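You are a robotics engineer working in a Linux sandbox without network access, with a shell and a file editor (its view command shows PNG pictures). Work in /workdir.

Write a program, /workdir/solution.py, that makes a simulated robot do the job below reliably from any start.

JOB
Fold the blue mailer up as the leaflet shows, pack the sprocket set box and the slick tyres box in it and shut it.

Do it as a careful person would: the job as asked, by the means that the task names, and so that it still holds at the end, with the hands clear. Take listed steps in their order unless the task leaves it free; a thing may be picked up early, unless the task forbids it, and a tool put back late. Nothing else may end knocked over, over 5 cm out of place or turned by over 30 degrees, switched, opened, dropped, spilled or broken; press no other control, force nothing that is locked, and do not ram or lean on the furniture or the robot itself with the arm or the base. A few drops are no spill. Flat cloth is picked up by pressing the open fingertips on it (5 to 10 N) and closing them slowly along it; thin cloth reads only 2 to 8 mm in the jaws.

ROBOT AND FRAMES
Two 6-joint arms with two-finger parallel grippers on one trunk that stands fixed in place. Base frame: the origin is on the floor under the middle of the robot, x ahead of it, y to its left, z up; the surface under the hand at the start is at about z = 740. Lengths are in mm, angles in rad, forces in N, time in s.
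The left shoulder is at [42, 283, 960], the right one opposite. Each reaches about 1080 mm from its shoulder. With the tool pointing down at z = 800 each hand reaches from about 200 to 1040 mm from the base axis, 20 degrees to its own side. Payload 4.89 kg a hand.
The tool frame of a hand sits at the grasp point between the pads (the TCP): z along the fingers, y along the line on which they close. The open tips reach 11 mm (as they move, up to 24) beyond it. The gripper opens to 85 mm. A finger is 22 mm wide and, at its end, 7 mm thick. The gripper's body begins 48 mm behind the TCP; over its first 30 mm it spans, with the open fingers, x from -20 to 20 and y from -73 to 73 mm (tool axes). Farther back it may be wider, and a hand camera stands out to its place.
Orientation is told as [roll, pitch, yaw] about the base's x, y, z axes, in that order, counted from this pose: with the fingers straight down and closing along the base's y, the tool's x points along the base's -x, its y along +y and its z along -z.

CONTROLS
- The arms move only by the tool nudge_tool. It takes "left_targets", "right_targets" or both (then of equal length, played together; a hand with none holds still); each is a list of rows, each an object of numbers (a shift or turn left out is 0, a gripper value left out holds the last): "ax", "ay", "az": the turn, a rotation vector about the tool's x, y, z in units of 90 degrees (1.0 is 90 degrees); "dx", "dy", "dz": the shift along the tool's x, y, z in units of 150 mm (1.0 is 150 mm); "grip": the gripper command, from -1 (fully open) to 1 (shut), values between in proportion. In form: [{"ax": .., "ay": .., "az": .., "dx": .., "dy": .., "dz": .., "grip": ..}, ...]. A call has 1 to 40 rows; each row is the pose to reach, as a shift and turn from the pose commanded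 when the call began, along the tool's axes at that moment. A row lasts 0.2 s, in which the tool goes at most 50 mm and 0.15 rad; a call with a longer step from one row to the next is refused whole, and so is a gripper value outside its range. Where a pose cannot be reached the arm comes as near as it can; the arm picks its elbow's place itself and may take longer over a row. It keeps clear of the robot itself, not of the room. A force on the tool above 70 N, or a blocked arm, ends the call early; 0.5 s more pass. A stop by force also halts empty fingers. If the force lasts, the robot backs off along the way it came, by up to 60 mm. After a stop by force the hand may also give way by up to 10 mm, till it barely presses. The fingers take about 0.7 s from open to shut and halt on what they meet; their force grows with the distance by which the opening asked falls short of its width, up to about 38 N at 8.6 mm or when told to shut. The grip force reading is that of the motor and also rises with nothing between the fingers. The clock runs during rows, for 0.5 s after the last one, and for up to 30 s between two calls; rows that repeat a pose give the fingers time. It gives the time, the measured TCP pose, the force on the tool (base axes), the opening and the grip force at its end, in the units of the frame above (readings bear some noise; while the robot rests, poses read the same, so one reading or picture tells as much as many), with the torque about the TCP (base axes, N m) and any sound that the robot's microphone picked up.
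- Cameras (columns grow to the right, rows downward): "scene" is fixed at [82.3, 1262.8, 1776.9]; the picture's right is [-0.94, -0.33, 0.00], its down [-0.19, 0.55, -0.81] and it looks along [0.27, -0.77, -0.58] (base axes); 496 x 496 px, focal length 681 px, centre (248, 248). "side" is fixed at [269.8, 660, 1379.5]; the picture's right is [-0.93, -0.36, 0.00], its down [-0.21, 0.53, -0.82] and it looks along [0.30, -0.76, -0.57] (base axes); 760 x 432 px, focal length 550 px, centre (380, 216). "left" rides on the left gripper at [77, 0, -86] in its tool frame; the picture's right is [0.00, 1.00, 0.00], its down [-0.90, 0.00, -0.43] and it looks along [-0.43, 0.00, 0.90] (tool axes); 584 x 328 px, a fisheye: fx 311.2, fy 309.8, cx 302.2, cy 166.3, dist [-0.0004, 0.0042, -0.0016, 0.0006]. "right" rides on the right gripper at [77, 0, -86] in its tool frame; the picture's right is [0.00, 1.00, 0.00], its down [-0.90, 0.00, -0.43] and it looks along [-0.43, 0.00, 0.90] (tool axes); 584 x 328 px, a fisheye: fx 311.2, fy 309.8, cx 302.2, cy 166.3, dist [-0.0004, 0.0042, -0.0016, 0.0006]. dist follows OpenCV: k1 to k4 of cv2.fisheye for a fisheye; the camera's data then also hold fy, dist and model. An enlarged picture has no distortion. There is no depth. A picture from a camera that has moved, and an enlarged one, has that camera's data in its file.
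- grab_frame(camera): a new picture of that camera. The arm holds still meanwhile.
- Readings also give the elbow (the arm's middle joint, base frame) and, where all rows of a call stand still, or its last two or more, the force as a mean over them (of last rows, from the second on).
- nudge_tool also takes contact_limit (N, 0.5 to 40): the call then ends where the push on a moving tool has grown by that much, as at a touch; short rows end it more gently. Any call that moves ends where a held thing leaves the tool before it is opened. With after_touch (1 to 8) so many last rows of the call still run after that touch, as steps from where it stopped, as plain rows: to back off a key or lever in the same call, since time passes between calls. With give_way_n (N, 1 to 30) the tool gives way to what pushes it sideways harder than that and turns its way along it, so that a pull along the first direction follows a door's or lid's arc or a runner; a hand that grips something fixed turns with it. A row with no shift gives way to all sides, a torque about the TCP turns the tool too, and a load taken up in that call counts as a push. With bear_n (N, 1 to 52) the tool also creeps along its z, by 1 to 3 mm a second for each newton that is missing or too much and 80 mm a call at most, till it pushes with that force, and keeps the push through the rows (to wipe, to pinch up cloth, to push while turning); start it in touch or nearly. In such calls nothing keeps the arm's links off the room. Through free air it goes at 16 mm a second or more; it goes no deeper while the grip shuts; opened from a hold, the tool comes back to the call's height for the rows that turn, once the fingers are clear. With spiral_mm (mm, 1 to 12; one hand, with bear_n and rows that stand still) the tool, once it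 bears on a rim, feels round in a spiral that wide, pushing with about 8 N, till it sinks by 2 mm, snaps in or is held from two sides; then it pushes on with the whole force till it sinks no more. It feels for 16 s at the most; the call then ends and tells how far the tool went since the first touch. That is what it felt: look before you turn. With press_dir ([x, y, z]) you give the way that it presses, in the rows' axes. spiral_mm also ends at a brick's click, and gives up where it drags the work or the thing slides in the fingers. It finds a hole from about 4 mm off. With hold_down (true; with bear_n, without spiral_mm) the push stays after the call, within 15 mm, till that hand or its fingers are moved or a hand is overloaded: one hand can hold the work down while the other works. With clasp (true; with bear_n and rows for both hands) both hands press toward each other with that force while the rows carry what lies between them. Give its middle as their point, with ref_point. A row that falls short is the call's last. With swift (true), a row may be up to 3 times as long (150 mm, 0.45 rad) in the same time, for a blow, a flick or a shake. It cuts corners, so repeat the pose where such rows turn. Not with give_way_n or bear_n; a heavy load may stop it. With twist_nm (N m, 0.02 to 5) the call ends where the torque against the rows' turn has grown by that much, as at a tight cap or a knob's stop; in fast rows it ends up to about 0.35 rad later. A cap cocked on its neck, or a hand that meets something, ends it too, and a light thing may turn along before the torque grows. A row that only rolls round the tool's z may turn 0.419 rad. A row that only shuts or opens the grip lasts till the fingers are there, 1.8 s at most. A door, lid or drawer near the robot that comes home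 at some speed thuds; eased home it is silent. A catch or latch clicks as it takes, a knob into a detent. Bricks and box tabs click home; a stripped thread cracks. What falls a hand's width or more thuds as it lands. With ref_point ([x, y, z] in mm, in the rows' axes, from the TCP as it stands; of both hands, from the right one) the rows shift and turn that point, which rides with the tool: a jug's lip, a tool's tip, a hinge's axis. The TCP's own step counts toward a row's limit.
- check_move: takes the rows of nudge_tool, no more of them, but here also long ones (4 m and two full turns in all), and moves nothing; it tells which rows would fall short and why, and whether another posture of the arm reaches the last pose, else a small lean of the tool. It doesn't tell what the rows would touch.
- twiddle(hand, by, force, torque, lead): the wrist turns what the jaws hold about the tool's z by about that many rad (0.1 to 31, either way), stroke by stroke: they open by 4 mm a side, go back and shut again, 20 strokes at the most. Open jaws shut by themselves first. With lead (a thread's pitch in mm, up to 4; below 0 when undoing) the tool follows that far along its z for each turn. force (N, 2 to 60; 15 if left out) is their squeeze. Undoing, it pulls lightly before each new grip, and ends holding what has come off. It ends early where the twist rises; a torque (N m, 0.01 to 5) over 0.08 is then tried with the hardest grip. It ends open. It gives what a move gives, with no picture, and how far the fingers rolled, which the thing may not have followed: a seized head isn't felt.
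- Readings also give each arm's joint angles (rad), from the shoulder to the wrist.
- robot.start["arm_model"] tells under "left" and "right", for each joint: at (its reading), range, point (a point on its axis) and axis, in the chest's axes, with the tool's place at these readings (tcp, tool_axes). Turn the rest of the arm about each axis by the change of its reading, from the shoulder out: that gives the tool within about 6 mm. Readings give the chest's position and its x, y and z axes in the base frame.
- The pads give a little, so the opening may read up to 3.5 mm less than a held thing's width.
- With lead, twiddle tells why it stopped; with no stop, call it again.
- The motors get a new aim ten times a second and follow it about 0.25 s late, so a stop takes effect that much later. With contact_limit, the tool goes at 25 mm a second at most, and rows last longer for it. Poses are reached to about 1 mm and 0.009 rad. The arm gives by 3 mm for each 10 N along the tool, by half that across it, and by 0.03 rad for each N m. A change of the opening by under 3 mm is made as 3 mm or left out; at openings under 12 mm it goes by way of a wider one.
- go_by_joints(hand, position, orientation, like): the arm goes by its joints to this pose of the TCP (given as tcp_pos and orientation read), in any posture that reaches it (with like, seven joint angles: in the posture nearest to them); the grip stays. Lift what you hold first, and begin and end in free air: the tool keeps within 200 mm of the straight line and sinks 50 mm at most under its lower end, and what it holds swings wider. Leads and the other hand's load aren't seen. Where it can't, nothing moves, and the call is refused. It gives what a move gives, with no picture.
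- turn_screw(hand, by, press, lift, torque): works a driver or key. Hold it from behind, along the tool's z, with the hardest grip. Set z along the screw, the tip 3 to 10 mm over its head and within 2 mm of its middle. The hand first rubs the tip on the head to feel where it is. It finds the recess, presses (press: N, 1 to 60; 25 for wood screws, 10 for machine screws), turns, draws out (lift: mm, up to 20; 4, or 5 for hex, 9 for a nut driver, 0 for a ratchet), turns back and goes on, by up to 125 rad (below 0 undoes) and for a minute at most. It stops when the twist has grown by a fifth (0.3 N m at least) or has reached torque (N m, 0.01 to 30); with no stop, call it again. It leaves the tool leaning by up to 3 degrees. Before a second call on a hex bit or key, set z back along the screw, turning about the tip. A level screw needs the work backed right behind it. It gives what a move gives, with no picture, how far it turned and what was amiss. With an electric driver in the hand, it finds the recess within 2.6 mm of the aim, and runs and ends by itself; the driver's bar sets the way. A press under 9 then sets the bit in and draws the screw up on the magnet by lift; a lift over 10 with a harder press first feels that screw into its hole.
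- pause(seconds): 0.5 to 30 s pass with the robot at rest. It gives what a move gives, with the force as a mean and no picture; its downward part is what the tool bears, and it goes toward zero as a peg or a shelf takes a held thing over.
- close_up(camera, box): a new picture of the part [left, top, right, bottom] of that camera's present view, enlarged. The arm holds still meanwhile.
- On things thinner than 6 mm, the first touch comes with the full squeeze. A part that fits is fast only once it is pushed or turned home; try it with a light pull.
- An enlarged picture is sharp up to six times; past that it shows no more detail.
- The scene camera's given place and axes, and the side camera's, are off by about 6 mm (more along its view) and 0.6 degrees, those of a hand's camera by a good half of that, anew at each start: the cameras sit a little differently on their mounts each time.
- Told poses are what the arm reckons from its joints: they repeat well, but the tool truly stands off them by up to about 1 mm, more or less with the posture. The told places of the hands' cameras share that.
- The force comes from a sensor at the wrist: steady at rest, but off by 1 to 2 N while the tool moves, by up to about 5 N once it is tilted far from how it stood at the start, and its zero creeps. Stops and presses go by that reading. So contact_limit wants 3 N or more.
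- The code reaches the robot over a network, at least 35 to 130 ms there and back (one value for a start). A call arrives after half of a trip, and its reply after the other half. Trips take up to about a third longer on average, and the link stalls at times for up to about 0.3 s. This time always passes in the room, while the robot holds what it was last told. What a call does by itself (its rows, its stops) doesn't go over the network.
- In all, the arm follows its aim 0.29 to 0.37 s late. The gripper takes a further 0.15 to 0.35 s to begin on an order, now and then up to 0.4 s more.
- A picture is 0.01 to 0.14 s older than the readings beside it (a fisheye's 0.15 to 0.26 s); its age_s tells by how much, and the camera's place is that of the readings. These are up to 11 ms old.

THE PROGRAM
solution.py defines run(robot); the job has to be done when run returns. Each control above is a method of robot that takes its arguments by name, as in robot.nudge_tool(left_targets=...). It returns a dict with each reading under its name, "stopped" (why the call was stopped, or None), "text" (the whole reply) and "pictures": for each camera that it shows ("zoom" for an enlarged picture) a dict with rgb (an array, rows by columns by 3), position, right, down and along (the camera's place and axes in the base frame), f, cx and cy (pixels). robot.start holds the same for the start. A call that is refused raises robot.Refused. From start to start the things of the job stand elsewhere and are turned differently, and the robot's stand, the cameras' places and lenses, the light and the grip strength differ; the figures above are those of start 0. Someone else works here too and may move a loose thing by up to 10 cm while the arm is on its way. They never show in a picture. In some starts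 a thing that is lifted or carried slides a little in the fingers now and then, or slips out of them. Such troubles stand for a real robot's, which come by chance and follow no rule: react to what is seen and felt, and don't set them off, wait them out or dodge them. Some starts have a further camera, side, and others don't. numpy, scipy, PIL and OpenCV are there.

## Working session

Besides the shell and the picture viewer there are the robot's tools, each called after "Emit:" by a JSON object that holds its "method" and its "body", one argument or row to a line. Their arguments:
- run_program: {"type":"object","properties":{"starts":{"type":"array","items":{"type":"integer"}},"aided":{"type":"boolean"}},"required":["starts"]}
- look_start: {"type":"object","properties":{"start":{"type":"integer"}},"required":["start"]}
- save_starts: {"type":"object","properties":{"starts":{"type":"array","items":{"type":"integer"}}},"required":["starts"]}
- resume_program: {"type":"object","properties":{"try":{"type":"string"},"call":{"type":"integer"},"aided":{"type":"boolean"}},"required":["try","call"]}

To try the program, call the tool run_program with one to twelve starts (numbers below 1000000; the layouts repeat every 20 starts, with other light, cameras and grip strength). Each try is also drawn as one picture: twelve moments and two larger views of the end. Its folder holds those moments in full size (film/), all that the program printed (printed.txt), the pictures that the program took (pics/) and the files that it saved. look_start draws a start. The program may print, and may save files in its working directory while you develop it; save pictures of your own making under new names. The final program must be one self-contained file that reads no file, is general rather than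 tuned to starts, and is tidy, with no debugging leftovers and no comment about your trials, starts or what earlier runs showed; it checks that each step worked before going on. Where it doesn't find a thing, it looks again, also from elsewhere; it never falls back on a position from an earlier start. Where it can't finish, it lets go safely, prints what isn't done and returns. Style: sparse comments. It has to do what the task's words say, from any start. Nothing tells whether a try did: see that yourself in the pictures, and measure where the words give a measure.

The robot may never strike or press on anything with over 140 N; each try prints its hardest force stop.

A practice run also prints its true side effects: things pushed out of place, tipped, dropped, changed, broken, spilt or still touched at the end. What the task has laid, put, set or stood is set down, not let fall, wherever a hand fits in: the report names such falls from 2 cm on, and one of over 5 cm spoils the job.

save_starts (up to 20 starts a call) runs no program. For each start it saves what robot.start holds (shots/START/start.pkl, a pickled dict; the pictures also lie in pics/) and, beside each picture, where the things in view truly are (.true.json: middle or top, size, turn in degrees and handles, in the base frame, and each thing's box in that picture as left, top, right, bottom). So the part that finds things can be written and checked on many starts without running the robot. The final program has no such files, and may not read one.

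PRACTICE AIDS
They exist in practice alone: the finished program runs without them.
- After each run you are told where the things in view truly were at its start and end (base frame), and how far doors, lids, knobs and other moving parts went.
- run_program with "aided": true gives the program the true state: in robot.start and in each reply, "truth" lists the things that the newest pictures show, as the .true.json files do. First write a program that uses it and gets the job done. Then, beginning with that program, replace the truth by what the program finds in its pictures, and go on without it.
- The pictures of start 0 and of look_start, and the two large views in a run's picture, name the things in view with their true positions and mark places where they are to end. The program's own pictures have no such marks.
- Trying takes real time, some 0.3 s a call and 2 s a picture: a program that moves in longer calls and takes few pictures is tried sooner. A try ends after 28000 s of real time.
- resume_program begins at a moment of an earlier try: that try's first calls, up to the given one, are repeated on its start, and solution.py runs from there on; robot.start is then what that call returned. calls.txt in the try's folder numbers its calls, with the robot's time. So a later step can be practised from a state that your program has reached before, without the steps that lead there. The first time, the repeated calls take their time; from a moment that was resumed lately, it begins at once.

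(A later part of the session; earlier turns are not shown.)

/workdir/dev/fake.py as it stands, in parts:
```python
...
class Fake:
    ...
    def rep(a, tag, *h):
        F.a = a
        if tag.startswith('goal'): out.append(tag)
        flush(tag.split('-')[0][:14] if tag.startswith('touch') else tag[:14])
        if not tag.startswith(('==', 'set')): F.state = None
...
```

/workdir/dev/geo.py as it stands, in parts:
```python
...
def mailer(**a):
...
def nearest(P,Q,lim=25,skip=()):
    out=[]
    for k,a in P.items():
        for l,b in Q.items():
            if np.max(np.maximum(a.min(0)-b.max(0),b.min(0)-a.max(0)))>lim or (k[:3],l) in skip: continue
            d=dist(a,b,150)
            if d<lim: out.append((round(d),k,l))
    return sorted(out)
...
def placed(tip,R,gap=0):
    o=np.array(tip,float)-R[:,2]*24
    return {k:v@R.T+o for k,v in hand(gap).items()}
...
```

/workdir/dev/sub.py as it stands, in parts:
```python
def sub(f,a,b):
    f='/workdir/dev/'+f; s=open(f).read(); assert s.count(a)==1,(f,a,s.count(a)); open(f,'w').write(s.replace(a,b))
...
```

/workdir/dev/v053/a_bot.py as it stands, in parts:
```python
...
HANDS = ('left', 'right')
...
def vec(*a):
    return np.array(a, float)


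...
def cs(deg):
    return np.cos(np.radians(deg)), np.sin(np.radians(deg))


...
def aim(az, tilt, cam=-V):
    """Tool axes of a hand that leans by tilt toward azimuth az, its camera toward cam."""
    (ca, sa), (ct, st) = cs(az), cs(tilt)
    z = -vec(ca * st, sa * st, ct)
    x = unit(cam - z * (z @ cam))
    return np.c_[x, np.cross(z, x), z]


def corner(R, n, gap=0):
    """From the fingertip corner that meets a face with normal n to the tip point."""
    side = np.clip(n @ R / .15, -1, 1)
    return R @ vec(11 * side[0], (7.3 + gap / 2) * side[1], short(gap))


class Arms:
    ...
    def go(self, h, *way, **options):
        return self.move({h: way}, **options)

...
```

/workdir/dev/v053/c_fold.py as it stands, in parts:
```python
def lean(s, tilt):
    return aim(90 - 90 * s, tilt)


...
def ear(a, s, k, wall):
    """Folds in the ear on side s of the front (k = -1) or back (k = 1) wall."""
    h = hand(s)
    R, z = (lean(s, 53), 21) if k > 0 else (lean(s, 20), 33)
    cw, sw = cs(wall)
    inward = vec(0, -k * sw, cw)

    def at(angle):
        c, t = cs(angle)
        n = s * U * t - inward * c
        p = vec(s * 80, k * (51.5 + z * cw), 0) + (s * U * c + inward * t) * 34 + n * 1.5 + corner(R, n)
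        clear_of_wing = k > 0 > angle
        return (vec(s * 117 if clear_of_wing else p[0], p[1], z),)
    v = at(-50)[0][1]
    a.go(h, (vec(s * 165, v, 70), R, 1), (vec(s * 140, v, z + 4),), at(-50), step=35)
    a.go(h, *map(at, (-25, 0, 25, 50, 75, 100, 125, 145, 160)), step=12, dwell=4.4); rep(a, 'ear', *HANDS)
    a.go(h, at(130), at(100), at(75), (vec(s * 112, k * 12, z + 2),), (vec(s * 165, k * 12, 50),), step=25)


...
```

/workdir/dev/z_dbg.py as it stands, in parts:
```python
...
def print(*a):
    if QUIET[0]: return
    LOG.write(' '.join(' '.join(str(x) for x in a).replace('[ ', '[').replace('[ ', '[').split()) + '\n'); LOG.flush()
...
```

```bash
cd /workdir; cat dev/pics.py; python3 - <<'E'
from PIL import Image
import glob
d='runs/056_start120868/pics/'
names=['162_side','166_side','170_side','174_side','178_side','186_side']
ims=[Image.open(d+n+'.png').crop((200,40,560,300)).resize((720,520),Image.LANCZOS) for n in names]
W=Image.new('RGB',(720*2,520*3))
for i,im in enumerate(ims): W.paste(im,((i%2)*720,(i//2)*520))
W.save('tmp/sheet.png')
E
```

```text
import sys,cv2,numpy as np,glob
d=glob.glob('/workdir/runs/'+sys.argv[1]+'*')[0]
ims=[]
for n in sys.argv[2:]:
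    f=glob.glob(f'{d}/pics/{int(n):03d}_*.png')[0]
    im=cv2.imread(f); cv2.putText(im,f.split('/')[-1],(4,16),0,.55,(0,255,255),2); ims.append(cv2.resize(im,(584,328)))
while len(ims)%3: ims.append(ims[0]*0)
cv2.imwrite('/workdir/tmp/sheet.png',np.vstack([np.hstack(ims[i:i+3]) for i in range(0,len(ims),3)]))
```

View /workdir/tmp/sheet.png

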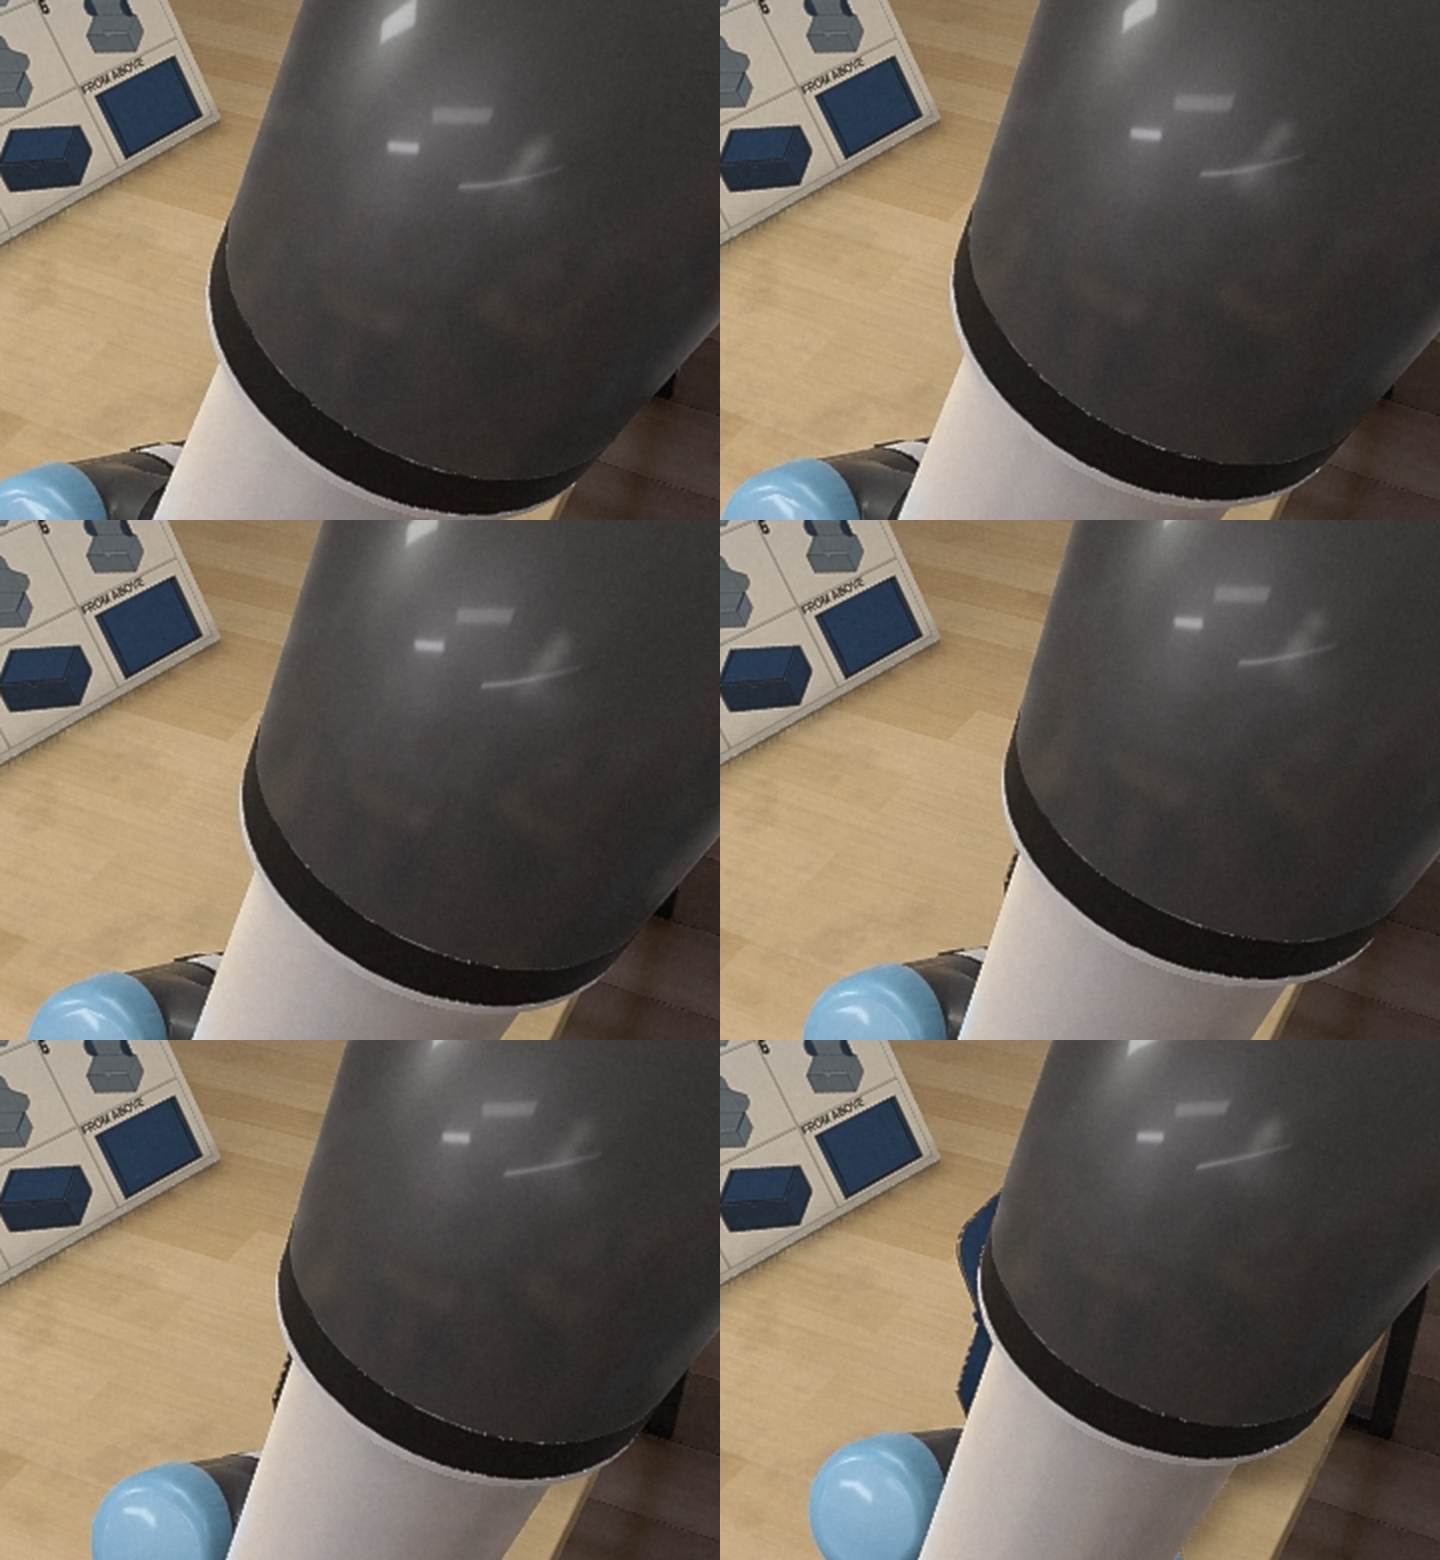

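```bash
cd /workdir; cat > tmp/earclr.py <<'E'
import sys; sys.path.insert(0,'/workdir/dev')
exec(open('/workdir/dev/a_bot.py').read()); exec(open('/workdir/dev/c_fold.py').read())
import geo
def test(tiltf, z, wall=71, az=0, rad=34):
    s=-1;k=1
    cw, sw = cs(wall); inward = vec(0, -k * sw, cw)
    def Rof(angle): return aim(90-s*(90+az), tiltf(angle))
    def at(angle):
        R=Rof(angle)
        c, t = cs(angle)
        n = s * U * t - inward * c
        p = vec(s * 80, k * (51.5 + z * cw), 0) + (s * U * c + inward * t) * rad + n * 1.5 + corner(R, n)
        return vec(s * 117 if angle<0 else p[0], p[1], z),R
    angs=(-50,-25,0,25,50,75,100,125,145,160)
    out=[]
    for a0,a1 in zip(angs,angs[1:]):
        best={}
        for f in (0,.33,.66,1):
            p=at(a0)[0]*(1-f)+at(a1)[0]*f; R=Rof(a0*(1-f)+a1*f)
            P=geo.placed(p,R)
            for bw in (wall-3,78,86,92,97):
                if a1<=0 and bw>80: continue
                if a0>=125 and bw>86: continue
                M=geo.mailer(FW=90,BW=bw,LFE=90,RFE=90,RBE=87)
                for d,part,pan in geo.nearest(P,{n:M[n] for n in ('LLW','L','LOW','LIW','LFE')},lim=30):
                    if pan not in best or d<best[pan][0]: best[pan]=(d,part,bw)
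        out.append(f"{a0}..{a1}: "+' '.join(f"{n}{v[0]}({v[1]},{v[2]})" for n,v in best.items()))
    print('\n'.join(out)); print()
test(lambda a:53,21)
test(lambda a:60,21)
test(lambda a:60,23,az=10)
E
python3 tmp/earclr.py
```

```text
-50..-25: LLW18(cou-,68) LOW23(pad+,68)
-25..0: LLW18(cou-,68) LOW14(pad+,68) LIW24(cou+,68)
0..25: LOW12(pad+,68) LLW18(cou-,78) LIW20(drv+,68)
25..50: LOW12(pad+,68) LIW19(drv+,68) LLW10(cou-,86)
50..75: LOW12(pad+,68) LIW19(drv+,68) LLW0(cou-,92)
75..100: LOW12(pad+,68) LIW19(drv+,68) LLW0(cou-,92) LFE9(pad+,68)
100..125: LFE9(pad+,68) LOW12(pad+,68) LIW19(drv+,68) LLW0(palm,97) L16(cou-,97)
125..145: LFE12(spr-,68) LOW17(pad+,68) LIW19(drv+,68) LLW3(palm,86) L14(fol-,86)
145..160: LFE13(spr-,68) LLW0(palm,86) LIW20(drv+,68) LOW20(drv+,68) L6(cou-,86)

-50..-25: LLW27(cou-,68) LOW23(pad+,68) LIW27(cou+,68)
-25..0: LOW13(pad+,68) LIW15(cou+,68) LLW27(cou-,68)
0..25: LOW11(pad+,68) LIW8(cou+,68) LLW28(cou-,78)
25..50: LIW7(drv+,68) LOW11(pad+,68) LLW20(cou-,86)
50..75: LIW7(drv+,68) LOW11(pad+,68) LLW8(cou-,97)
75..100: LIW6(drv+,68) LOW11(pad+,68) LLW0(cou-,97) LFE9(pad+,68)
100..125: LIW6(drv+,68) LFE9(pad+,68) LOW11(pad+,68) LLW2(cou-,97) L21(cou-,97)
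125..145: LIW7(drv+,68) LOW9(cou+,68) LFE12(spr-,68) LLW8(palm,86) L16(cou-,86)
145..160: LIW7(drv+,68) LOW7(drv+,68) LFE13(spr-,68) LLW0(palm,86) L6(cou-,86)

-50..-25: LIW17(cou+,68) LLW26(cou-,68) LOW24(pad+,68)
-25..0: LIW10(cou+,68) LOW15(pad+,68) LLW27(cou-,68)
0..25: LIW9(drv+,68) LOW13(pad+,68) LLW27(cou-,97)
25..50: LIW8(drv+,68) LOW12(pad+,68) LLW20(cou-,97)
50..75: LIW8(drv+,68) LOW12(pad+,68) LLW9(cou-,97)
75..100: LIW8(drv+,68) LOW13(pad+,68) LLW4(cou-,97) LFE17(pad+,68)
100..125: LIW8(drv+,68) LOW11(cou+,68) LFE9(spr-,68) LLW10(cou-,97) L23(cou-,97)
125..145: LIW8(drv+,68) LFE6(spr-,68) LOW10(cou+,68) LLW18(spr-,86) L20(spr-,86)
145..160: LIW8(drv+,68) LFE8(spr-,68) LOW8(drv+,68) LLW10(spr-,86) L11(spr-,86)
```

```bash
cd /workdir; cat dev/f_job.py; cat dev/fake.py
```

```text
class Unfinished(Exception):
    pass


def first(fit):
    return fit[0]


def watch_pose(s, turned):
    R = aim(90 - 90 * s, 10, s * U) if turned else aim(90 - s * 62, 31)
    return vec(s * 265, 0, 370) + R @ vec(-77, 0, 86 + TIP), R, -1


def room(points):
    """How far these points (u, v) keep off the place that the blank and the hands need."""
    u, v = np.abs(points[:, 0]), points[:, 1]
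    return min(np.maximum(u - half, np.abs(v - middle) - deep).min()
               for half, middle, deep in ((290, 0, 22), (226, 25, 95), (216, 100, 170)))


class Job(Arms):
    """Keeps track of the mailer and the boxes; the work frame is the mailer's: u to its right, v toward its lid."""

    def __init__(self, robot):
        super().__init__(robot)
        self.mounts = {h: np.zeros(6) for h in HANDS}
        self.state, self.angles = dict.fromkeys(PANELS, 0), dict.fromkeys(PANELS, 0)
        self.boxes, self.shots, self.locked, self.lid_home, self.side = {}, {}, set(), False, 1

    def pictures(self, *hands):
        return {h: self.call('grab_frame', camera=h)['pictures'][h] for h in hands}

    def views(self, pictures, middle):
        return [View(picture, self.mounts[h], middle) for h, picture in pictures.items()]

    def watch(self, place, turned=False):
        """Takes both hands up to where their cameras overlook a place, and takes their pictures."""
        pose = self.pose
        self.set_frame((np.clip(place[0], 360, 660), np.clip(place[1], -200, 200), -90))
        try:
            self.move({hand(s): [watch_pose(s, turned)] for s in (-1, 1)}, step=46, turn=.14, dwell=.4)
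        finally:
            self.set_frame(pose)
        self.cmd = {h: (self.measured(h)[0], self.cmd[h][1]) for h in HANDS}
        self.shots = self.pictures(*HANDS)
        return self.shots

    def adopt(self, pose):
        self.set_frame((pose[0], pose[1], (pose[2] + 270) % 360 - 270))

    def locate(self, states):
        """Finds the mailer and gives the number of the state that it is in; a later one must fit clearly better."""
        shifts, place = [(120, 0), (-100, 0), (0, 170), (0, -170)], self.pose
        for _ in range(7):
            views = self.views(self.watch(place), place)
            fits = [fit_mailer(views, place, {**self.state, **state}) for state in states]
            if max(fits, key=first)[1] > .1:
                fits = [max(fit, fit_mailer(views, place, {**self.state, **state}, 280, range(-180, 180, 8)), key=first)
                        for fit, state in zip(fits, states)]
            best = int(np.argmax([fit[0] - 250 * (n > 0) for n, fit in enumerate(fits)]))
            area, wrong, pose, angles = fits[best]; seen(self, fits, best)
            if area > 15000 and wrong < .3:
                self.adopt(pose)
                self.state.update(states[best])
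                self.angles = angles
                if np.linalg.norm((pose - place)[:2]) < 70:
                    return best
                place = self.pose
            elif shifts:
                place = self.pose + vec(*shifts.pop(0), 0)
        raise Unfinished('the mailer is not to be seen')

    def glance(self, hands):
        area, wrong, pose, _ = fit_mailer(self.views(self.pictures(*hands), self.pose), self.pose, self.angles); seen(self, [(area, wrong, pose, _)], 0)
        return pose if area > 6000 and wrong < .25 else self.pose

    def confirm(self, *hands):
        if np.abs(self.glance(hands) - self.pose).max() > 8:
            raise Trouble('the mailer has been moved')

    def refresh(self, h):
        pose = self.glance([h])
        if np.abs(pose - self.pose).max() > 8:
            self.adopt(pose)

    def calibrate(self):
        """Finds the flat blank, and from four views of it how the hand cameras truly sit on their mounts."""
        self.set_frame((520, 0, -90))
        for _ in range(4):
            self.locate([{}])
            pictures = [self.shots, self.watch(self.pose, True)]
            views = [view for shots in pictures for view in self.views(shots, self.pose)]
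            fits = [fit_mailer(pair, self.pose, {}) for pair in (views[:2], views[2:])]
            if np.abs(fits[0][2] - fits[1][2]).max() < 14:
                x = settle(views, lambda x: (x[:3], {}, [x[3:9], x[9:]] * 2), [*self.pose, *[0] * 12],
                           [50, 50, 20, *[3.5, 3.5, 3.5, .35, .35, .35] * 2], (14, 10, 7, 5, 4, 3, 3, 3))
                self.adopt(x[:3])
                self.mounts, self.shots = dict(zip(HANDS, (x[3:9], x[9:]))), pictures[0]; seen(self, [(0, 0, x[:3], {})], 0); rep(self, f'mounts{x[3:]}')
                return
        raise Unfinished('the mailer does not lie still')

    def beside(self, pose, toward=V):
        """A box's middle and its long direction in the work frame."""
        along = rot(W, pose[2] - self.pose[2]) @ U
        return (vec(pose[0], pose[1], TABLE_Z) - self.origin) @ self.axes, along * (1 if along @ toward > 0 else -1)

    def footprint(self, name):
        """Points all over a box, in the base frame."""
        pose, size = self.boxes[name], BOXES[name][1]
        grid = np.mgrid[-.5:.5:7j, -.5:.5:5j].reshape(2, -1).T * size[:2]
        return np.pad(grid, ((0, 0), (0, 1))) @ rot(W, pose[2]).T + vec(pose[0], pose[1], TABLE_Z)

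    def holds(self, pose):
        return bool((np.abs(self.beside(pose)[0][:2]) < (70, 48)).all())

    def sight_box(self, name, tray=False):
        """Looks for a box in the last pictures: on the table and, once that is folded, in the tray."""
        fits = []
        for h, picture in self.shots.items():
            for y in (-260, 260):
                place = vec(self.pose[0] + 40, self.pose[1] + y, 0)
                fits.append(fit_box(self.views({h: picture}, place), name, place, 290))
            if tray:
                fits += [fit_box(self.views({h: picture}, self.pose), name, self.pose, 60, floor) for floor in (3, 21)]
        score, pose = max(fits, key=first); rep(self, f'{name}{[round(f[0], 2) for f in fits]}')
        if score > .64:
            self.boxes[name] = pose; boxerr(self, name)
        return score > .64

    def find_box(self, name, tray=False):
        for shift in ((130, 0), (-100, 0), (0, 180), (0, -180), (240, 0), None):
            if self.sight_box(name, tray):
                break
            if shift is None:
                raise Unfinished(f'the {name} is not to be seen')
            self.watch(self.pose[:2] + shift)
        if shift != (130, 0):
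            self.watch(self.pose)

    def expect_gap(self, h, width, what):
        if not max(1.5, width - 4.5) < self.gap(h) < width + 3.5:
            raise Trouble(f'the {h} hand does not hold the {what} as it should')

    def plan(self):
        """Where the blank is to be folded: square to the robot, in easy reach and clear of the boxes."""
        points = np.vstack([self.footprint(name) for name in BOXES])
        x0 = np.clip(self.pose[0], 420, 650)
        spots = [(x, y) for x in np.arange(max(400, x0 - 70), x0 - 19, 5) for y in range(-130, 131, 5) if abs(y) < 1.3 * (x - 378)]
        return vec(*max(spots, key=lambda p: min(25, room(np.c_[p[1] - points[:, 1], points[:, 0] - p[0]]))
                        - .03 * abs(p[1]) + .03 * p[0]), -90)

    def step(self, what, work, states=({},), done=None, before=None):
        """Repeats the work till done() holds or, without that, till it went smoothly and left the first of the states."""
        for _ in range(5):
            if before:
                before(self)
            rep(self, '== ' + what)
            smooth = True
            try:
                work()
            except Trouble as trouble:
                print(f'{what}: {trouble}')
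                self.let_go()
                smooth = False
            assumed = self.pose
            state = self.locate(states)
            if done() if done else smooth and state == 0 and np.abs(self.pose - assumed).max() < 15:
                self.state.update(states[0])
                return
        raise Unfinished(f'{what} did not work')


def make_room(a):
    for name in BOXES:
        def is_clear():
            a.sight_box(name)
            return room((a.footprint(name) - a.origin) @ a.axes) > -10
        if not is_clear():
            a.step(f'Moving the {name} aside', lambda: move_aside(a, name), done=is_clear)


def fold_tray(a):
    a.calibrate()
    for name in BOXES:
        a.find_box(name)
    a.side = s = -1 if a.pose[2] > -90 else 1
    goal = a.plan(); rep(a, f'goal{goal}')
    front = [{'front wall': angle, 'left front ear': ear, 'right front ear': ear} for angle, ear in ((87, -18), (55, 0), (24, 0), (0, 0))]
    a.step('Folding the front wall', lambda: front_wall(a), front, lambda: a.angles['front wall'] > 75)
    a.step('Turning the blank', lambda: square_up(a, s, goal), done=lambda: (np.abs(a.pose - goal) < (20, 20, 7)).all())
    back = [{'back wall': angle, 'base': tipped} for angle, tipped in ((76, 0), (48, 0), (28, 28), (0, 0))]
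    a.step('Folding the back wall', lambda: back_wall(a, s), back, lambda: a.angles['back wall'] > 60, make_room)
    for k in (s, -s):
        states = [{hand(k) + ' front ear': f, hand(k) + ' back ear': b} for f in (90, -10) for b in (90, 0)]
        a.step(f'Folding the {hand(k)} ears', lambda: ears(a, k), states, before=make_room)
    for k in (-s, s):
        parts = [hand(k) + part for part in (' outer wall', ' wall top', ' inner wall')]
        states = [dict(zip(parts, angles)) for angles in ((90, 92, 88), (52, 45, 50), (45, 0, 0), (0, 0, 0))]
        states[0].update({'front wall': 89, 'back wall': 88})
        a.step(f'Rolling the {hand(k)} side wall', lambda: side_wall(a, k), states,
               lambda: k in a.locked and a.angles[parts[0]] == 90, make_room)


def pack_boxes(a):
    for name, k in zip(BOXES, (1, -1)):
        def is_packed():
            a.find_box(name, True)
            return a.holds(a.boxes[name])
        if not is_packed():
            a.step(f'Packing the {name}', lambda: stow(a, name, k), done=is_packed)


def close_lid(a):
    s = a.side
    states = [{hand(-s) + ' wing': wing, 'tuck flap': flap} for wing in (93, 0) for flap in (61, 0)]
    a.step(f'Folding the {hand(-s)} wing and the tuck flap', lambda: wing_and_flap(a, -s), states)
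    a.step(f'Folding the {hand(s)} wing', lambda: last_wing(a, s), [{hand(s) + ' wing': wing} for wing in (92, 0)])
    states = [{'lid': lid, 'tuck flap': flap} for lid, flap in ((91, 88), (72, 100), (50, 62), (20, 62), (0, 62))]
    a.step('Shutting the lid', lambda: shut(a, s), states, lambda: a.lid_home and a.angles['lid'] > 82)


def run(robot):
    a = Job(robot)
    stages = [('folding the mailer', fold_tray), ('packing the boxes', pack_boxes), ('shutting the mailer', close_lid)]
    try:
        while stages:
            stages[0][1](a)
            stages.pop(0)
        print('The mailer is folded, packed and shut.')
    except (Trouble, Unfinished) as reason:
        a.let_go()
        print(f"Stopped: {reason}. Not done: {', '.join(what for what, _ in stages)}.")
"""python3 dev/fake.py starts... : kinematic dry run of solution.py; prints worst margins between rep() calls"""
import sys, json, glob, pickle, builtins, os
sys.path.insert(0, '/workdir/dev')
from geo import *
from multiprocessing import Pool
def truth(i):
    T = {}
    for f in glob.glob(f'/workdir/shots/{i}/pics/*.true.json'):
        d = json.load(open(f)); d = d if isinstance(d, list) else d.get('things', d)
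        for t in d: T[t['name']] = t
    return T
D = np.diag([-1., 1., -1.])
class Fake:
    Refused = RuntimeError
    def __init__(s, i):
        s.start = pickle.load(open(f'/workdir/shots/{i}/start.pkl', 'rb')); s.T = truth(i); s.start['truth'] = [s.T[k] for k in ('blue mailer', 'sprocket set box', 'slick tyres box')]
        s.AM = s.start['arm_model']; s.q = {h: np.array(s.AM[h]['at'], float) for h in ('left', 'right')}; s.t = 0
        s.pose = {h: (np.array(s.start[h + '_tcp_pos'], float), Rot.from_euler('xyz', s.start[h + '_orientation']).as_matrix() @ D) for h in s.q}
        s.g = {h: -1. for h in s.q}; s.worst = {}; s.state = None; s.a = None; s.n = 0
        c = s.T['blue mailer']['centre']
        s.env = {'table': box((c[0] + 300, 0, 730), (500, 900, 10)), 'leaf': np.array([(c[0] + 275 + v, c[1] + u, 740 + z) for u in (-330, 330) for v, z in ((0, 0), (140, 265), (193, 0))]), 'pole': cyl((0, 0, 700), (0, 0, 1500), 30)}
        for k in ('sprocket set box', 'slick tyres box'): s.env[k[:5]] = box(s.T[k]['centre'], np.array(s.T[k]['size']) / 2, rt((0, 0, 1), s.T[k]['yaw']))
    def note(s, k, v, what=''):
        if k not in s.worst or v < s.worst[k][0]: s.worst[k] = (v, what)
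    def parts(s, h):
        p, R = s.pose[h]; P = {k: v @ R.T + p for k, v in hand((1 - s.g[h]) * 42.5).items()}; P.update(links(s.AM[h], s.q[h])); return P
    def check(s, hs):
        P = {h: s.parts(h) for h in s.q}
        for d, k, l in nearest(P['left'], P['right'], 30)[:1]: s.note('LR', d, f'{k}/{l}')
        for h in hs:
            E = s.env
            for d, k, l in nearest({k: v for k, v in P[h].items() if k[:3] != 'pad'}, {'table': E['table']}, 6)[:1]: s.note(h[0] + 'T', d, k)
            for d, k, l in nearest(P[h], {k: v for k, v in E.items() if k != 'table'}, 15)[:1]: s.note(h[0] + 'E', d, f'{k}/{l}')
            if s.state is not None:
                M = {k: v @ s.a.axes.T + s.a.origin for k, v in mailer(**s.state[0]).items() if k not in s.state[1]}
                for d, k, l in nearest({k: v for k, v in P[h].items()}, M, 9, skip=[('pad', x) for x in s.state[2]])[:1]: s.note(h[0] + 'M', d, f'{k}/{l}')
    def reply(s, stop=None):
        r = {'stopped': stop, 'text': 'click', 'time_s': s.t, 'truth': []}
        for h, (p, R) in s.pose.items():
            r.update({h + '_tcp_pos': p.copy(), h + '_orientation': Rot.from_matrix(R @ D).as_euler('xyz'), h + '_ft_force': [0, 0, 0], h + '_torque': [0, 0, 0], h + '_finger_gap': max((1 - s.g[h]) * 42.5, 0), h + '_finger_force': 0})
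        return r
    def check_move(s, **k): return {'text': 'ok', 'stopped': None}
    def pause(s, seconds): s.t += seconds; return s.reply()
    def nudge_tool(s, left_targets=None, right_targets=None, **o):
        rows = {h: r for h, r in (('left', left_targets), ('right', right_targets)) if r}; p0 = dict(s.pose); n = len(list(rows.values())[0]); stop = None
        assert 1 <= n <= 40 and all(len(r) == n for r in rows.values())
        if o.get('contact_limit', 9) < 5 and n > 2: n -= 2; stop = 'as much as was asked'
        s.n += 1
        if o.get('bear_n') == 13:
            for h in rows: p0[h] = p0[h][0] + p0[h][1] @ np.array(o['press_dir']) * 9, p0[h][1]
        for k in range(n):
            moved = []
            for h, r in rows.items():
                r = r[k]; p, R = p0[h]; p = p + R @ A(r['dx'], r['dy'], r['dz']) * 150; R = R @ Rot.from_rotvec(A(r['ax'], r['ay'], r['az']) * np.pi / 2).as_matrix()
                dp, dr = np.linalg.norm(p - s.pose[h][0]), Rot.from_matrix(R.T @ s.pose[h][1]).magnitude()
                if dp > 50 or dr > .15: s.note('ROW', -dp, f'{dr:.2f}')
                if dp + dr > 1e-3 or s.g[h] != r['grip']: moved.append(h)
                q, e = ik(s.AM[h], p, R, s.q[h]); s.q[h] = q; s.pose[h] = p, R; s.g[h] = r['grip']
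                rg = np.array(s.AM[h]['range']); mg = np.minimum(q - rg[:, 0], rg[:, 1] - q); mg[2] = 9
                if mg.min() < .25: s.note(h[0] + 'J', round(mg.min(), 2), f'q{mg.argmin()}')
                if e > 1: s.note(h[0] + 'IK', -round(e))
                if abs(np.sin(q[5])) < .3: s.note(h[0] + 'S', round(abs(np.sin(q[5])), 2))
                if q[3] < .45: s.note(h[0] + 'el', round(q[3], 2))
            s.t += .2
            if moved: s.check(moved)
        s.t += .7
        return s.reply(stop)
AB = lambda k: ''.join(w[0] for w in k.replace(' wing', ' lid wing').split()).upper()
def one(i):
    os.chdir('/workdir/tmp'); F = Fake(i); G = {}; exec(open('/workdir/solution.py').read(), G); out = []
    def flush(tag):
        if F.worst: out.append(f'{tag}: ' + ' '.join(f'{k}{v}{"(" + w + ")" if w else ""}' for k, (v, w) in F.worst.items()))
        F.worst = {}
    def rep(a, tag, *h):
        F.a = a
        if tag.startswith('goal'): out.append(tag)
        flush(tag.split('-')[0][:14] if tag.startswith('touch') else tag[:14])
        if not tag.startswith(('==', 'set')): F.state = None
    def setstate(a): F.a = a; F.state = ({AB(k): v for k, v in a.state.items()}, (), ())
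    J = G['Job']; m = F.T['blue mailer']
    def locate(a, states):
        a.state.update(states[0]); a.angles = dict(a.state); setstate(a); a.watch(a.pose); flush('watch'); return 0
    def calibrate(a):
        a.set_frame((520, 0, -90)); a.watch(a.pose); a.adopt((*m['centre'][:2], m['yaw'])); a.watch(a.pose); a.watch(a.pose, True); flush('calib')
        for k in G['BOXES']: a.boxes[k] = A(*F.T[k]['centre'][:2], F.T[k]['yaw'])
    def confirm(a, *h): flush('confirm'); F.state = None
    sd = G['release']
    def release(a, h, width):
        k = [k for k, v in G['BOXES'].items() if v[1][1] == width][0]; tip, R = a.aimed(h); al = -R[:, 0] * A(1, 1, 0)
        c = a.origin + a.axes @ (tip + al * 11); a.boxes[k] = A(c[0], c[1], a.pose[2] + np.degrees(np.arctan2(al[1], al[0])))
        setstate(a); sd(a, h, width); F.state = None; flush('released')
    pk = G['pick']
    def pick(a, name, t):
        F.env.pop(name[:5], None); return pk(a, name, t)
    J.locate, J.calibrate, J.confirm, J.refresh = locate, calibrate, confirm, confirm
    J.find_box = J.sight_box = J.expect_gap = J.views = J.pictures = lambda *a, **k: None
    G.update(rep=rep, boxerr=lambda *a: None, print=lambda *a: out.append(' '.join(map(str, a))), fit_box=lambda v, n, p, *a: (.9, p), release=release, pick=pick)
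    G['_run'](F)
    return f'== {i} t{F.t:.0f} n{F.n} ' + '; '.join(out)
if __name__ == '__main__':
    with Pool(min(os.cpu_count(), len(sys.argv) - 1)) as p:
        for o in p.imap(one, [int(x) for x in sys.argv[1:]]): print(o, flush=True)
```

```bash
cd /workdir; for f in runs/05[02]_*/log.txt runs/04[1278]_*/log.txt; do echo -n "$(dirname $f | cut -c6-): "; sed -n '/== Folding the .* ears/,/== Rolling/p' $f | grep -o '[LR]LW-\?[0-9]*' | tr '\n' ' '; echo; done | awk 'NF>1' | head -60; ls -d runs/05[02]_* runs/04[1278]_* | wc -l
cat > tmp/earopt.py <<'E'
import sys; sys.path.insert(0,'/workdir/dev')
exec(open('/workdir/dev/a_bot.py').read()); exec(open('/workdir/dev/c_fold.py').read())
import geo
from multiprocessing import Pool
def test(args, wall=71, rad=34, verbose=False):
    tilt, z, az = args
    s=-1;k=1
    cw, sw = cs(wall); inward = vec(0, -k * sw, cw)
    R=aim(90-s*(90+az), tilt)
    def at(angle):
        c, t = cs(angle)
        n = s * U * t - inward * c
        p = vec(s * 80, k * (51.5 + z * cw), 0) + (s * U * c + inward * t) * rad + n * 1.5 + corner(R, n)
        return vec(s * 117 if angle<0 else p[0], p[1], z)
    angs=(-50,-25,0,25,50,75,100,125,145,160)
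    out=[]
    for a0,a1 in zip(angs,angs[1:]):
        best={}
        for f in (0,.5,1):
            p=at(a0)*(1-f)+at(a1)*f
            P=geo.placed(p,R)
            for bw in (wall-3,78,86,92,97):
                if a1<=0 and bw>80: continue
                if a0>=125 and bw>86: continue
                if a0>=145 and bw>80: continue
                M=geo.mailer(FW=90,BW=bw,LFE=90,RFE=90,RBE=87)
                for d,part,pan in geo.nearest(P,{n:M[n] for n in ('LLW','LOW','LIW','LFE')},lim=30):
                    pan={'LOW':'LIW'}.get(pan,pan)
                    best[pan]=min(best.get(pan,99),d)
        out.append(best)
    return f'{args}: '+' | '.join(n+' '+' '.join(f"{b.get(n,30):2d}" for b in out) for n in ('LLW','LIW','LFE'))
with Pool(8) as p:
    for o in p.imap(test,[(t,z,az) for t,z in ((53,21),(57,21),(60,21),(60,24),(63,26)) for az in (0,10,18,26)]): print(o)
E
python3 tmp/earopt.py
```

```text
052_start15: LLW9 
041_start1: RLW8 
041_start8: RLW-2 
042_start8: RLW2 
047_start10: RLW8 
047_start4: RLW9 
048_start13: RLW6 
048_start4: RLW9 
47
(53, 21, 0): LLW 18 18 18 10  0  0  0  3  5 | LIW 23 14 12 12 12 12 12 17 20 | LFE 30 30 30 30 30  9  9 12 13
(53, 21, 10): LLW 17 18 18 10  0  0  7 16  7 | LIW 23 13 11 11 11 11 11 18 19 | LFE 30 30 30 30 30 15  8  5  7
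(53, 21, 18): LLW 15 16 17 10  4  4 11 18 15 | LIW 20 12 10 10 10 10 10 18 18 | LFE 30 30 30 30 30 20  3  1  3
(53, 21, 26): LLW 12 15 15 10  9 10 10 24 25 | LIW 19 12 10  9  9 10 10 19 19 | LFE 30 30 30 30 30 19  0  0  0
(57, 21, 0): LLW 23 23 24 16  4  0  1  6  8 | LIW 23 13 12 11 11 12 12 12 12 | LFE 30 30 30 30 30  9  9 12 13
(57, 21, 10): LLW 23 24 23 16  5  4 10 18 15 | LIW 19 13 11 10 10 11 11 11 12 | LFE 30 30 30 30 30 16  8  5  7
(57, 21, 18): LLW 21 22 22 16  7  7 11 22 20 | LIW 13 12 10 10 10 10 10 11 11 | LFE 30 30 30 30 30 21  4  0  2
(57, 21, 26): LLW 18 21 20 16 13 11 11 26 26 | LIW 12 12  9  9  9  9 10 11 11 | LFE 30 30 30 30 30 21  0  0  0
(60, 21, 0): LLW 27 27 28 20  8  1  2  8 10 | LIW 23 13  8  7  7  6  6  7  7 | LFE 30 30 30 30 30  9  9 12 13
(60, 21, 10): LLW 27 28 27 21  9  5 11 20 19 | LIW 15  8  7  6  6  5  5  6  6 | LFE 30 30 30 30 30 16  9  5  7
(60, 21, 18): LLW 25 27 27 21 11 10 11 23 24 | LIW  8  6  6  6  6  5  5  6  6 | LFE 30 30 30 30 30 22  4  0  2
(60, 21, 26): LLW 23 25 25 21 17 13 13 27 28 | LIW  6  6  6  6  5  5  5  6  6 | LFE 30 30 30 30 30 22  0  0  0
(60, 24, 0): LLW 26 26 27 19  7  0  1  6  9 | LIW 26 16 11 10 10 10 10 10 10 | LFE 30 30 30 30 30 10 10 14 14
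(60, 24, 10): LLW 26 27 26 19  8  3 10 17 17 | LIW 18 11  9  9  9  9  9  9  9 | LFE 30 30 30 30 30 17 10  6  8
(60, 24, 18): LLW 24 26 25 20  9  8 10 21 22 | LIW 11  9  9  9  9  8  8  9  9 | LFE 30 30 30 30 30 23  5  1  3
(60, 24, 26): LLW 22 24 23 19 15 11 11 25 26 | LIW  9  9  9  9  9  8  9  9  9 | LFE 30 30 30 30 30 23  0  0  0
(63, 26, 0): LLW 29 29 30 22 11  4  0  7 10 | LIW 27 16  7  7  6  6  6  6  7 | LFE 30 30 30 30 30 10 10 15 15
(63, 26, 10): LLW 29 30 29 23 12  5  9 17 17 | LIW 16  8  6  6  6  5  5  6  5 | LFE 30 30 30 30 30 18 11  7  9
(63, 26, 18): LLW 27 29 29 23 13  9  9 21 21 | LIW  8  6  6  6  5  5  5  5  5 | LFE 30 30 30 30 30 25  6  2  3
(63, 26, 26): LLW 25 27 26 23 16 12 12 25 26 | LIW  6  6  6  6  5  5  5  6  5 | LFE 30 30 30 30 30 24  0  0  0
```

```bash
cd /workdir; cat > tmp/earopt2.py <<'E'
import sys; sys.path.insert(0,'/workdir/dev')
exec(open('/workdir/dev/a_bot.py').read()); exec(open('/workdir/dev/c_fold.py').read())
import geo
from multiprocessing import Pool
def test(args):
    knots, shares, AZ, DT, wall = args
    s=-1;k=1;z=21;rad=34
    cw, sw = cs(wall); inward = vec(0, -k * sw, cw)
    def at(angle):
        f=np.interp(angle,knots,shares)
        R=aim(90-s*(90+AZ*f), 53+DT*f)
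        c, t = cs(angle)
        n = s * U * t - inward * c
        p = vec(s * 80, k * (51.5 + z * cw), 0) + (s * U * c + inward * t) * rad + n * 1.5 + corner(R, n)
        return vec(s * 117 if angle<0 else p[0], p[1], z),R
    angs=(-50,-25,0,25,50,75,100,125,145,160)
    out=[]; far=0
    for a0,a1 in zip(angs,angs[1:]):
        best={}
        for f in (0,.33,.66,1):
            (p0,R0),(p1,R1)=at(a0),at(a1)
            p=p0*(1-f)+p1*f; R=R0@Rotation.from_rotvec(Rotation.from_matrix(R0.T@R1).as_rotvec()*f).as_matrix()
            P=geo.placed(p,R)
            allp=np.vstack(list(P.values())); low=allp[allp[:,2]<21]; far=max(far,np.abs(low[:,0]).max() if len(low) else 0)
            for bw in (wall-3,78,86,92,97):
                if a1<=0 and bw>max(80,wall+4): continue
                if a0>=100 and bw>92: continue
                if a0>=125 and bw>86: continue
                if a0>=145 and bw>80: continue
                M=geo.mailer(FW=90,BW=bw,LFE=90,RFE=90,RBE=87)
                for d,part,pan in geo.nearest(P,{n:M[n] for n in ('LLW','LOW','LIW','LFE')},lim=30):
                    pan={'LOW':'LIW'}.get(pan,pan)
                    best[pan]=min(best.get(pan,99),d)
        out.append(best)
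    return f'{args}: far {far:.0f}\n   '+' | '.join(n+' '+' '.join(f"{b.get(n,30):2d}" for b in out) for n in ('LLW','LIW','LFE'))
with Pool(8) as p:
    for o in p.imap(test,[(kn,sh,AZ,DT,w) for w in (71,80) for kn,sh in (((0,50,100,125),(0,1,1,.2)),((0,50,75,125),(0,1,1,.2)),((0,50,75,145),(0,1,1,.2))) for AZ,DT in ((0,0),(20,5),(26,5))]): print(o)
E
python3 tmp/earopt2.py
```

```text
((0, 50, 100, 125), (0, 1, 1, 0.2), 0, 0, 71): far 123
   LLW 18 18 18 10  0  0  3  3  5 | LIW 23 14 12 12 12 12 12 17 20 | LFE 30 30 30 30 30  9  9 12 13
((0, 50, 100, 125), (0, 1, 1, 0.2), 20, 5, 71): far 225
   LLW 18 18 20 18 10 10  9  9  9 | LIW 23 14 11 10  9  9  9 17 17 | LFE 30 30 30 30 30 22 11  9 11
((0, 50, 100, 125), (0, 1, 1, 0.2), 26, 5, 71): far 225
   LLW 18 18 20 18 14 12 10 11  9 | LIW 23 14 11  9  9  9  9 17 17 | LFE 30 30 30 30 30 22 10  9 10
((0, 50, 75, 125), (0, 1, 1, 0.2), 0, 0, 71): far 123
   LLW 18 18 18 10  0  0  3  3  5 | LIW 23 14 12 12 12 12 12 17 20 | LFE 30 30 30 30 30  9  9 12 13
((0, 50, 75, 125), (0, 1, 1, 0.2), 20, 5, 71): far 225
   LLW 18 18 20 18 10  9  9  9  9 | LIW 23 14 11 10  9  9 11 17 17 | LFE 30 30 30 30 30 17 11  9 11
((0, 50, 75, 125), (0, 1, 1, 0.2), 26, 5, 71): far 225
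   LLW 18 18 20 18 14 11 10 11  9 | LIW 23 14 11  9  9  9 10 17 17 | LFE 30 30 30 30 30 19 10  9 10
((0, 50, 75, 145), (0, 1, 1, 0.2), 0, 0, 71): far 123
   LLW 18 18 18 10  0  0  3  3  5 | LIW 23 14 12 12 12 12 12 17 20 | LFE 30 30 30 30 30  9  9 12 13
((0, 50, 75, 145), (0, 1, 1, 0.2), 20, 5, 71): far 225
   LLW 18 18 20 18 10  9 16  9  9 | LIW 23 14 11 10  9  9 10 15 17 | LFE 30 30 30 30 30 19  9  8 11
((0, 50, 75, 145), (0, 1, 1, 0.2), 26, 5, 71): far 225
   LLW 18 18 20 18 14 11 18 11  9 | LIW 23 14 11  9  9  9 10 15 17 | LFE 30 30 30 30 30 21  7  6 10
((0, 50, 100, 125), (0, 1, 1, 0.2), 0, 0, 80): far 122
   LLW 19 19 18 10  0  0  7  7  9 | LIW 21 12 12 12 12 12 12 17 20 | LFE 30 30 30 30 29  4  4  9 10
((0, 50, 100, 125), (0, 1, 1, 0.2), 20, 5, 80): far 225
   LLW 19 19 20 18 13 13 13 13 11 | LIW 21 12 11 10  9  9  9 17 17 | LFE 30 30 30 30 29 18  8  7  7
((0, 50, 100, 125), (0, 1, 1, 0.2), 26, 5, 80): far 225
   LLW 19 19 20 19 18 16 14 15 12 | LIW 21 12 10  9  9  9  9 17 17 | LFE 30 30 30 30 29 20  7  6  7
((0, 50, 75, 125), (0, 1, 1, 0.2), 0, 0, 80): far 122
   LLW 19 19 18 10  0  0  7  7  9 | LIW 21 12 12 12 12 12 12 17 20 | LFE 30 30 30 30 29  4  4  9 10
((0, 50, 75, 125), (0, 1, 1, 0.2), 20, 5, 80): far 225
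   LLW 19 19 20 18 13 13 13 13 11 | LIW 21 12 11 10  9  9 10 17 17 | LFE 30 30 30 30 29 12  8  7  7
((0, 50, 75, 125), (0, 1, 1, 0.2), 26, 5, 80): far 225
   LLW 19 19 20 19 18 16 14 15 12 | LIW 21 12 10  9  9  9 10 17 17 | LFE 30 30 30 30 29 14  7  6  7
((0, 50, 75, 145), (0, 1, 1, 0.2), 0, 0, 80): far 122
   LLW 19 19 18 10  0  0  7  7  9 | LIW 21 12 12 12 12 12 12 17 20 | LFE 30 30 30 30 29  4  4  9 10
((0, 50, 75, 145), (0, 1, 1, 0.2), 20, 5, 80): far 225
   LLW 19 19 20 18 13 13 20 13 11 | LIW 21 12 11 10  9  9 10 15 17 | LFE 30 30 30 30 29 13  6  6  7
((0, 50, 75, 145), (0, 1, 1, 0.2), 26, 5, 80): far 225
   LLW 19 19 20 19 18 16 22 15 12 | LIW 21 12 10  9  9  9 10 15 17 | LFE 30 30 30 30 29 16  5  5  7
```

```bash
cd /workdir
python3 - <<'E'
exec(open('/workdir/dev/sub.py').read())
sub('c_fold.py','''    R, z = (lean(s, 53), 21) if k > 0 else (lean(s, 20), 33)
    cw, sw = cs(wall)''','''    tilt, z = (53, 21) if k > 0 else (20, 33)
    cw, sw = cs(wall)''')
sub('c_fold.py','''        c, t = cs(angle)
        n = s * U * t - inward * c
        p = vec(s * 80, k * (51.5 + z * cw), 0) + (s * U * c + inward * t) * 34 + n * 1.5 + corner(R, n)
        clear_of_wing = k > 0 > angle
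        return (vec(s * 117 if clear_of_wing else p[0], p[1], z),)
    v = at(-50)[0][1]
    a.go(h, (vec(s * 165, v, 70), R, 1), (vec(s * 140, v, z + 4),), at(-50), step=35)
    a.go(h, *map(at, (-25, 0, 25, 50, 75, 100, 125, 145, 160)), step=12, dwell=4.4); rep(a, 'ear', *HANDS)
    a.go(h, at(130), at(100), at(75), (vec(s * 112, k * 12, z + 2),), (vec(s * 165, k * 12, 50),), step=25)''',
'''        # A back ear drags its wall upright, so the knuckles swerve round the wing above it.
        swerve = np.interp(angle, (25, 50, 100, 125), (0, 1, 1, .2)) * (k > 0)
        R, (c, t) = aim(90 - s * (90 + 22 * swerve), tilt + 5 * swerve), cs(angle)
        n = s * U * t - inward * c
        p = vec(s * 80, k * (51.5 + z * cw), 0) + (s * U * c + inward * t) * 34 + n * 1.5 + corner(R, n)
        return vec(s * 117 if k > 0 > angle else p[0], p[1], z), R
    v, R = at(-50)[0][1], lean(s, tilt)
    a.go(h, (vec(s * 165, v, 70), R, 1), (vec(s * 140, v, z + 4),), at(-50), step=35)
    a.go(h, *map(at, (-25, 0, 25, 50, 75, 100, 125, 145, 160)), step=12, dwell=4.4); rep(a, 'ear', *HANDS)
    a.go(h, at(130), at(100), at(75), (vec(s * 112, k * 12, z + 2), R), (vec(s * 165, k * 12, 50),), step=25)''')
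E
sed -i 's/(((0,50,100,125),(0,1,1,.2)),((0,50,75,125),(0,1,1,.2)),((0,50,75,145),(0,1,1,.2)))/(((25,50,100,125),(0,1,1,.2)),)/; s/((0,0),(20,5),(26,5))/((22,5),)/' tmp/earopt2.py; python3 tmp/earopt2.py
dev/b.sh; time python3 dev/fake.py $(seq 0 19) > tmp/fake_new.txt; python3 - <<'E'
import re
for l in open('/workdir/tmp/fake_new.txt'):
    parts=l.strip().split('; ')
    print(parts[0][:22], [p for p in parts if p.startswith('goal')], [p for p in parts if p.startswith('ear')])
E
```

```text
((25, 50, 100, 125), (0, 1, 1, 0.2), 22, 5, 71): far 220
   LLW 18 18 18 17 11 11  9 10  9 | LIW 23 14 12  9  9  9  9 17 17 | LFE 30 30 30 30 30 22 11  9 11
((25, 50, 100, 125), (0, 1, 1, 0.2), 22, 5, 80): far 220
   LLW 19 19 18 17 15 15 13 14 11 | LIW 21 12 12  9  9  9  9 17 17 | LFE 30 30 30 30 29 19  8  6  7
built
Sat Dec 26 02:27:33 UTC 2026
== 0 t495 n202 goal[40 [] ['ear: lJ0.23(q3)', 'ear: rJ0.17(q3)', 'ear: rE14(cou-/slick) rJ0.23(q3)']
== 1 t496 n202 goal[48 [] ['ear: rE13(drv-/slick)']
== 2 t498 n202 goal[40 [] ['ear: rJ0.17(q3)', 'ear: rJ0.22(q3)', 'ear: lJ0.21(q3)', 'ear: lE9(cou+/sproc)']
== 3 t494 n202 goal[44 [] []
== 4 t495 n202 goal[52 [] ['ear: lE9(drv+/sproc)']
== 5 t496 n202 goal[51 [] []
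== 6 t496 n202 goal[52 [] ['ear: lE10(drv+/sproc)']
== 7 t498 n202 goal[45 [] ['ear: lJ0.25(q3)', 'ear: lE10(drv+/sproc)', 'ear: rE11(drv-/slick)']
== 8 t497 n202 goal[51 [] []
== 9 t495 n202 goal[40 [] ['ear: rJ0.19(q3)', 'ear: rJ0.25(q3)', 'ear: lJ0.19(q3)']
== 10 t495 n202 goal[5 [] ['ear: lE14(drv+/sproc)']
== 11 t495 n202 goal[4 [] ['ear: rJ0.16(q3)', 'ear: rE12(drv-/slick) rJ0.21(q3)', 'ear: lJ0.22(q3)']
== 12 t499 n202 goal[4 [] ['ear: lJ0.16(q3)', 'ear: lE14(drv+/sproc) lJ0.21(q3)', 'ear: rJ0.22(q3)']
== 13 t495 n202 goal[4 [] ['ear: rJ0.24(q3)']
== 14 t499 n202 goal[6 [] ['ear: rE14(drv-/slick)']
== 15 t500 n202 goal[4 [] ['ear: rJ0.22(q3)', 'ear: lJ0.22(q3)']
== 16 t495 n202 goal[  [] []
== 17 t497 n202 goal[4 [] ['ear: lJ0.22(q3)', 'ear: lE9(drv+/sproc)', 'ear: rJ0.22(q3)', 'ear: rE8(drv-/slick)']
== 18 t494 n202 goal[5 [] ['ear: lE11(drv+/sproc)']
== 19 t495 n202 goal[5 [] ['ear: rE10(drv-/slick)']
real	2m17.357s
user	4m32.439s
sys	0m0.108s
```

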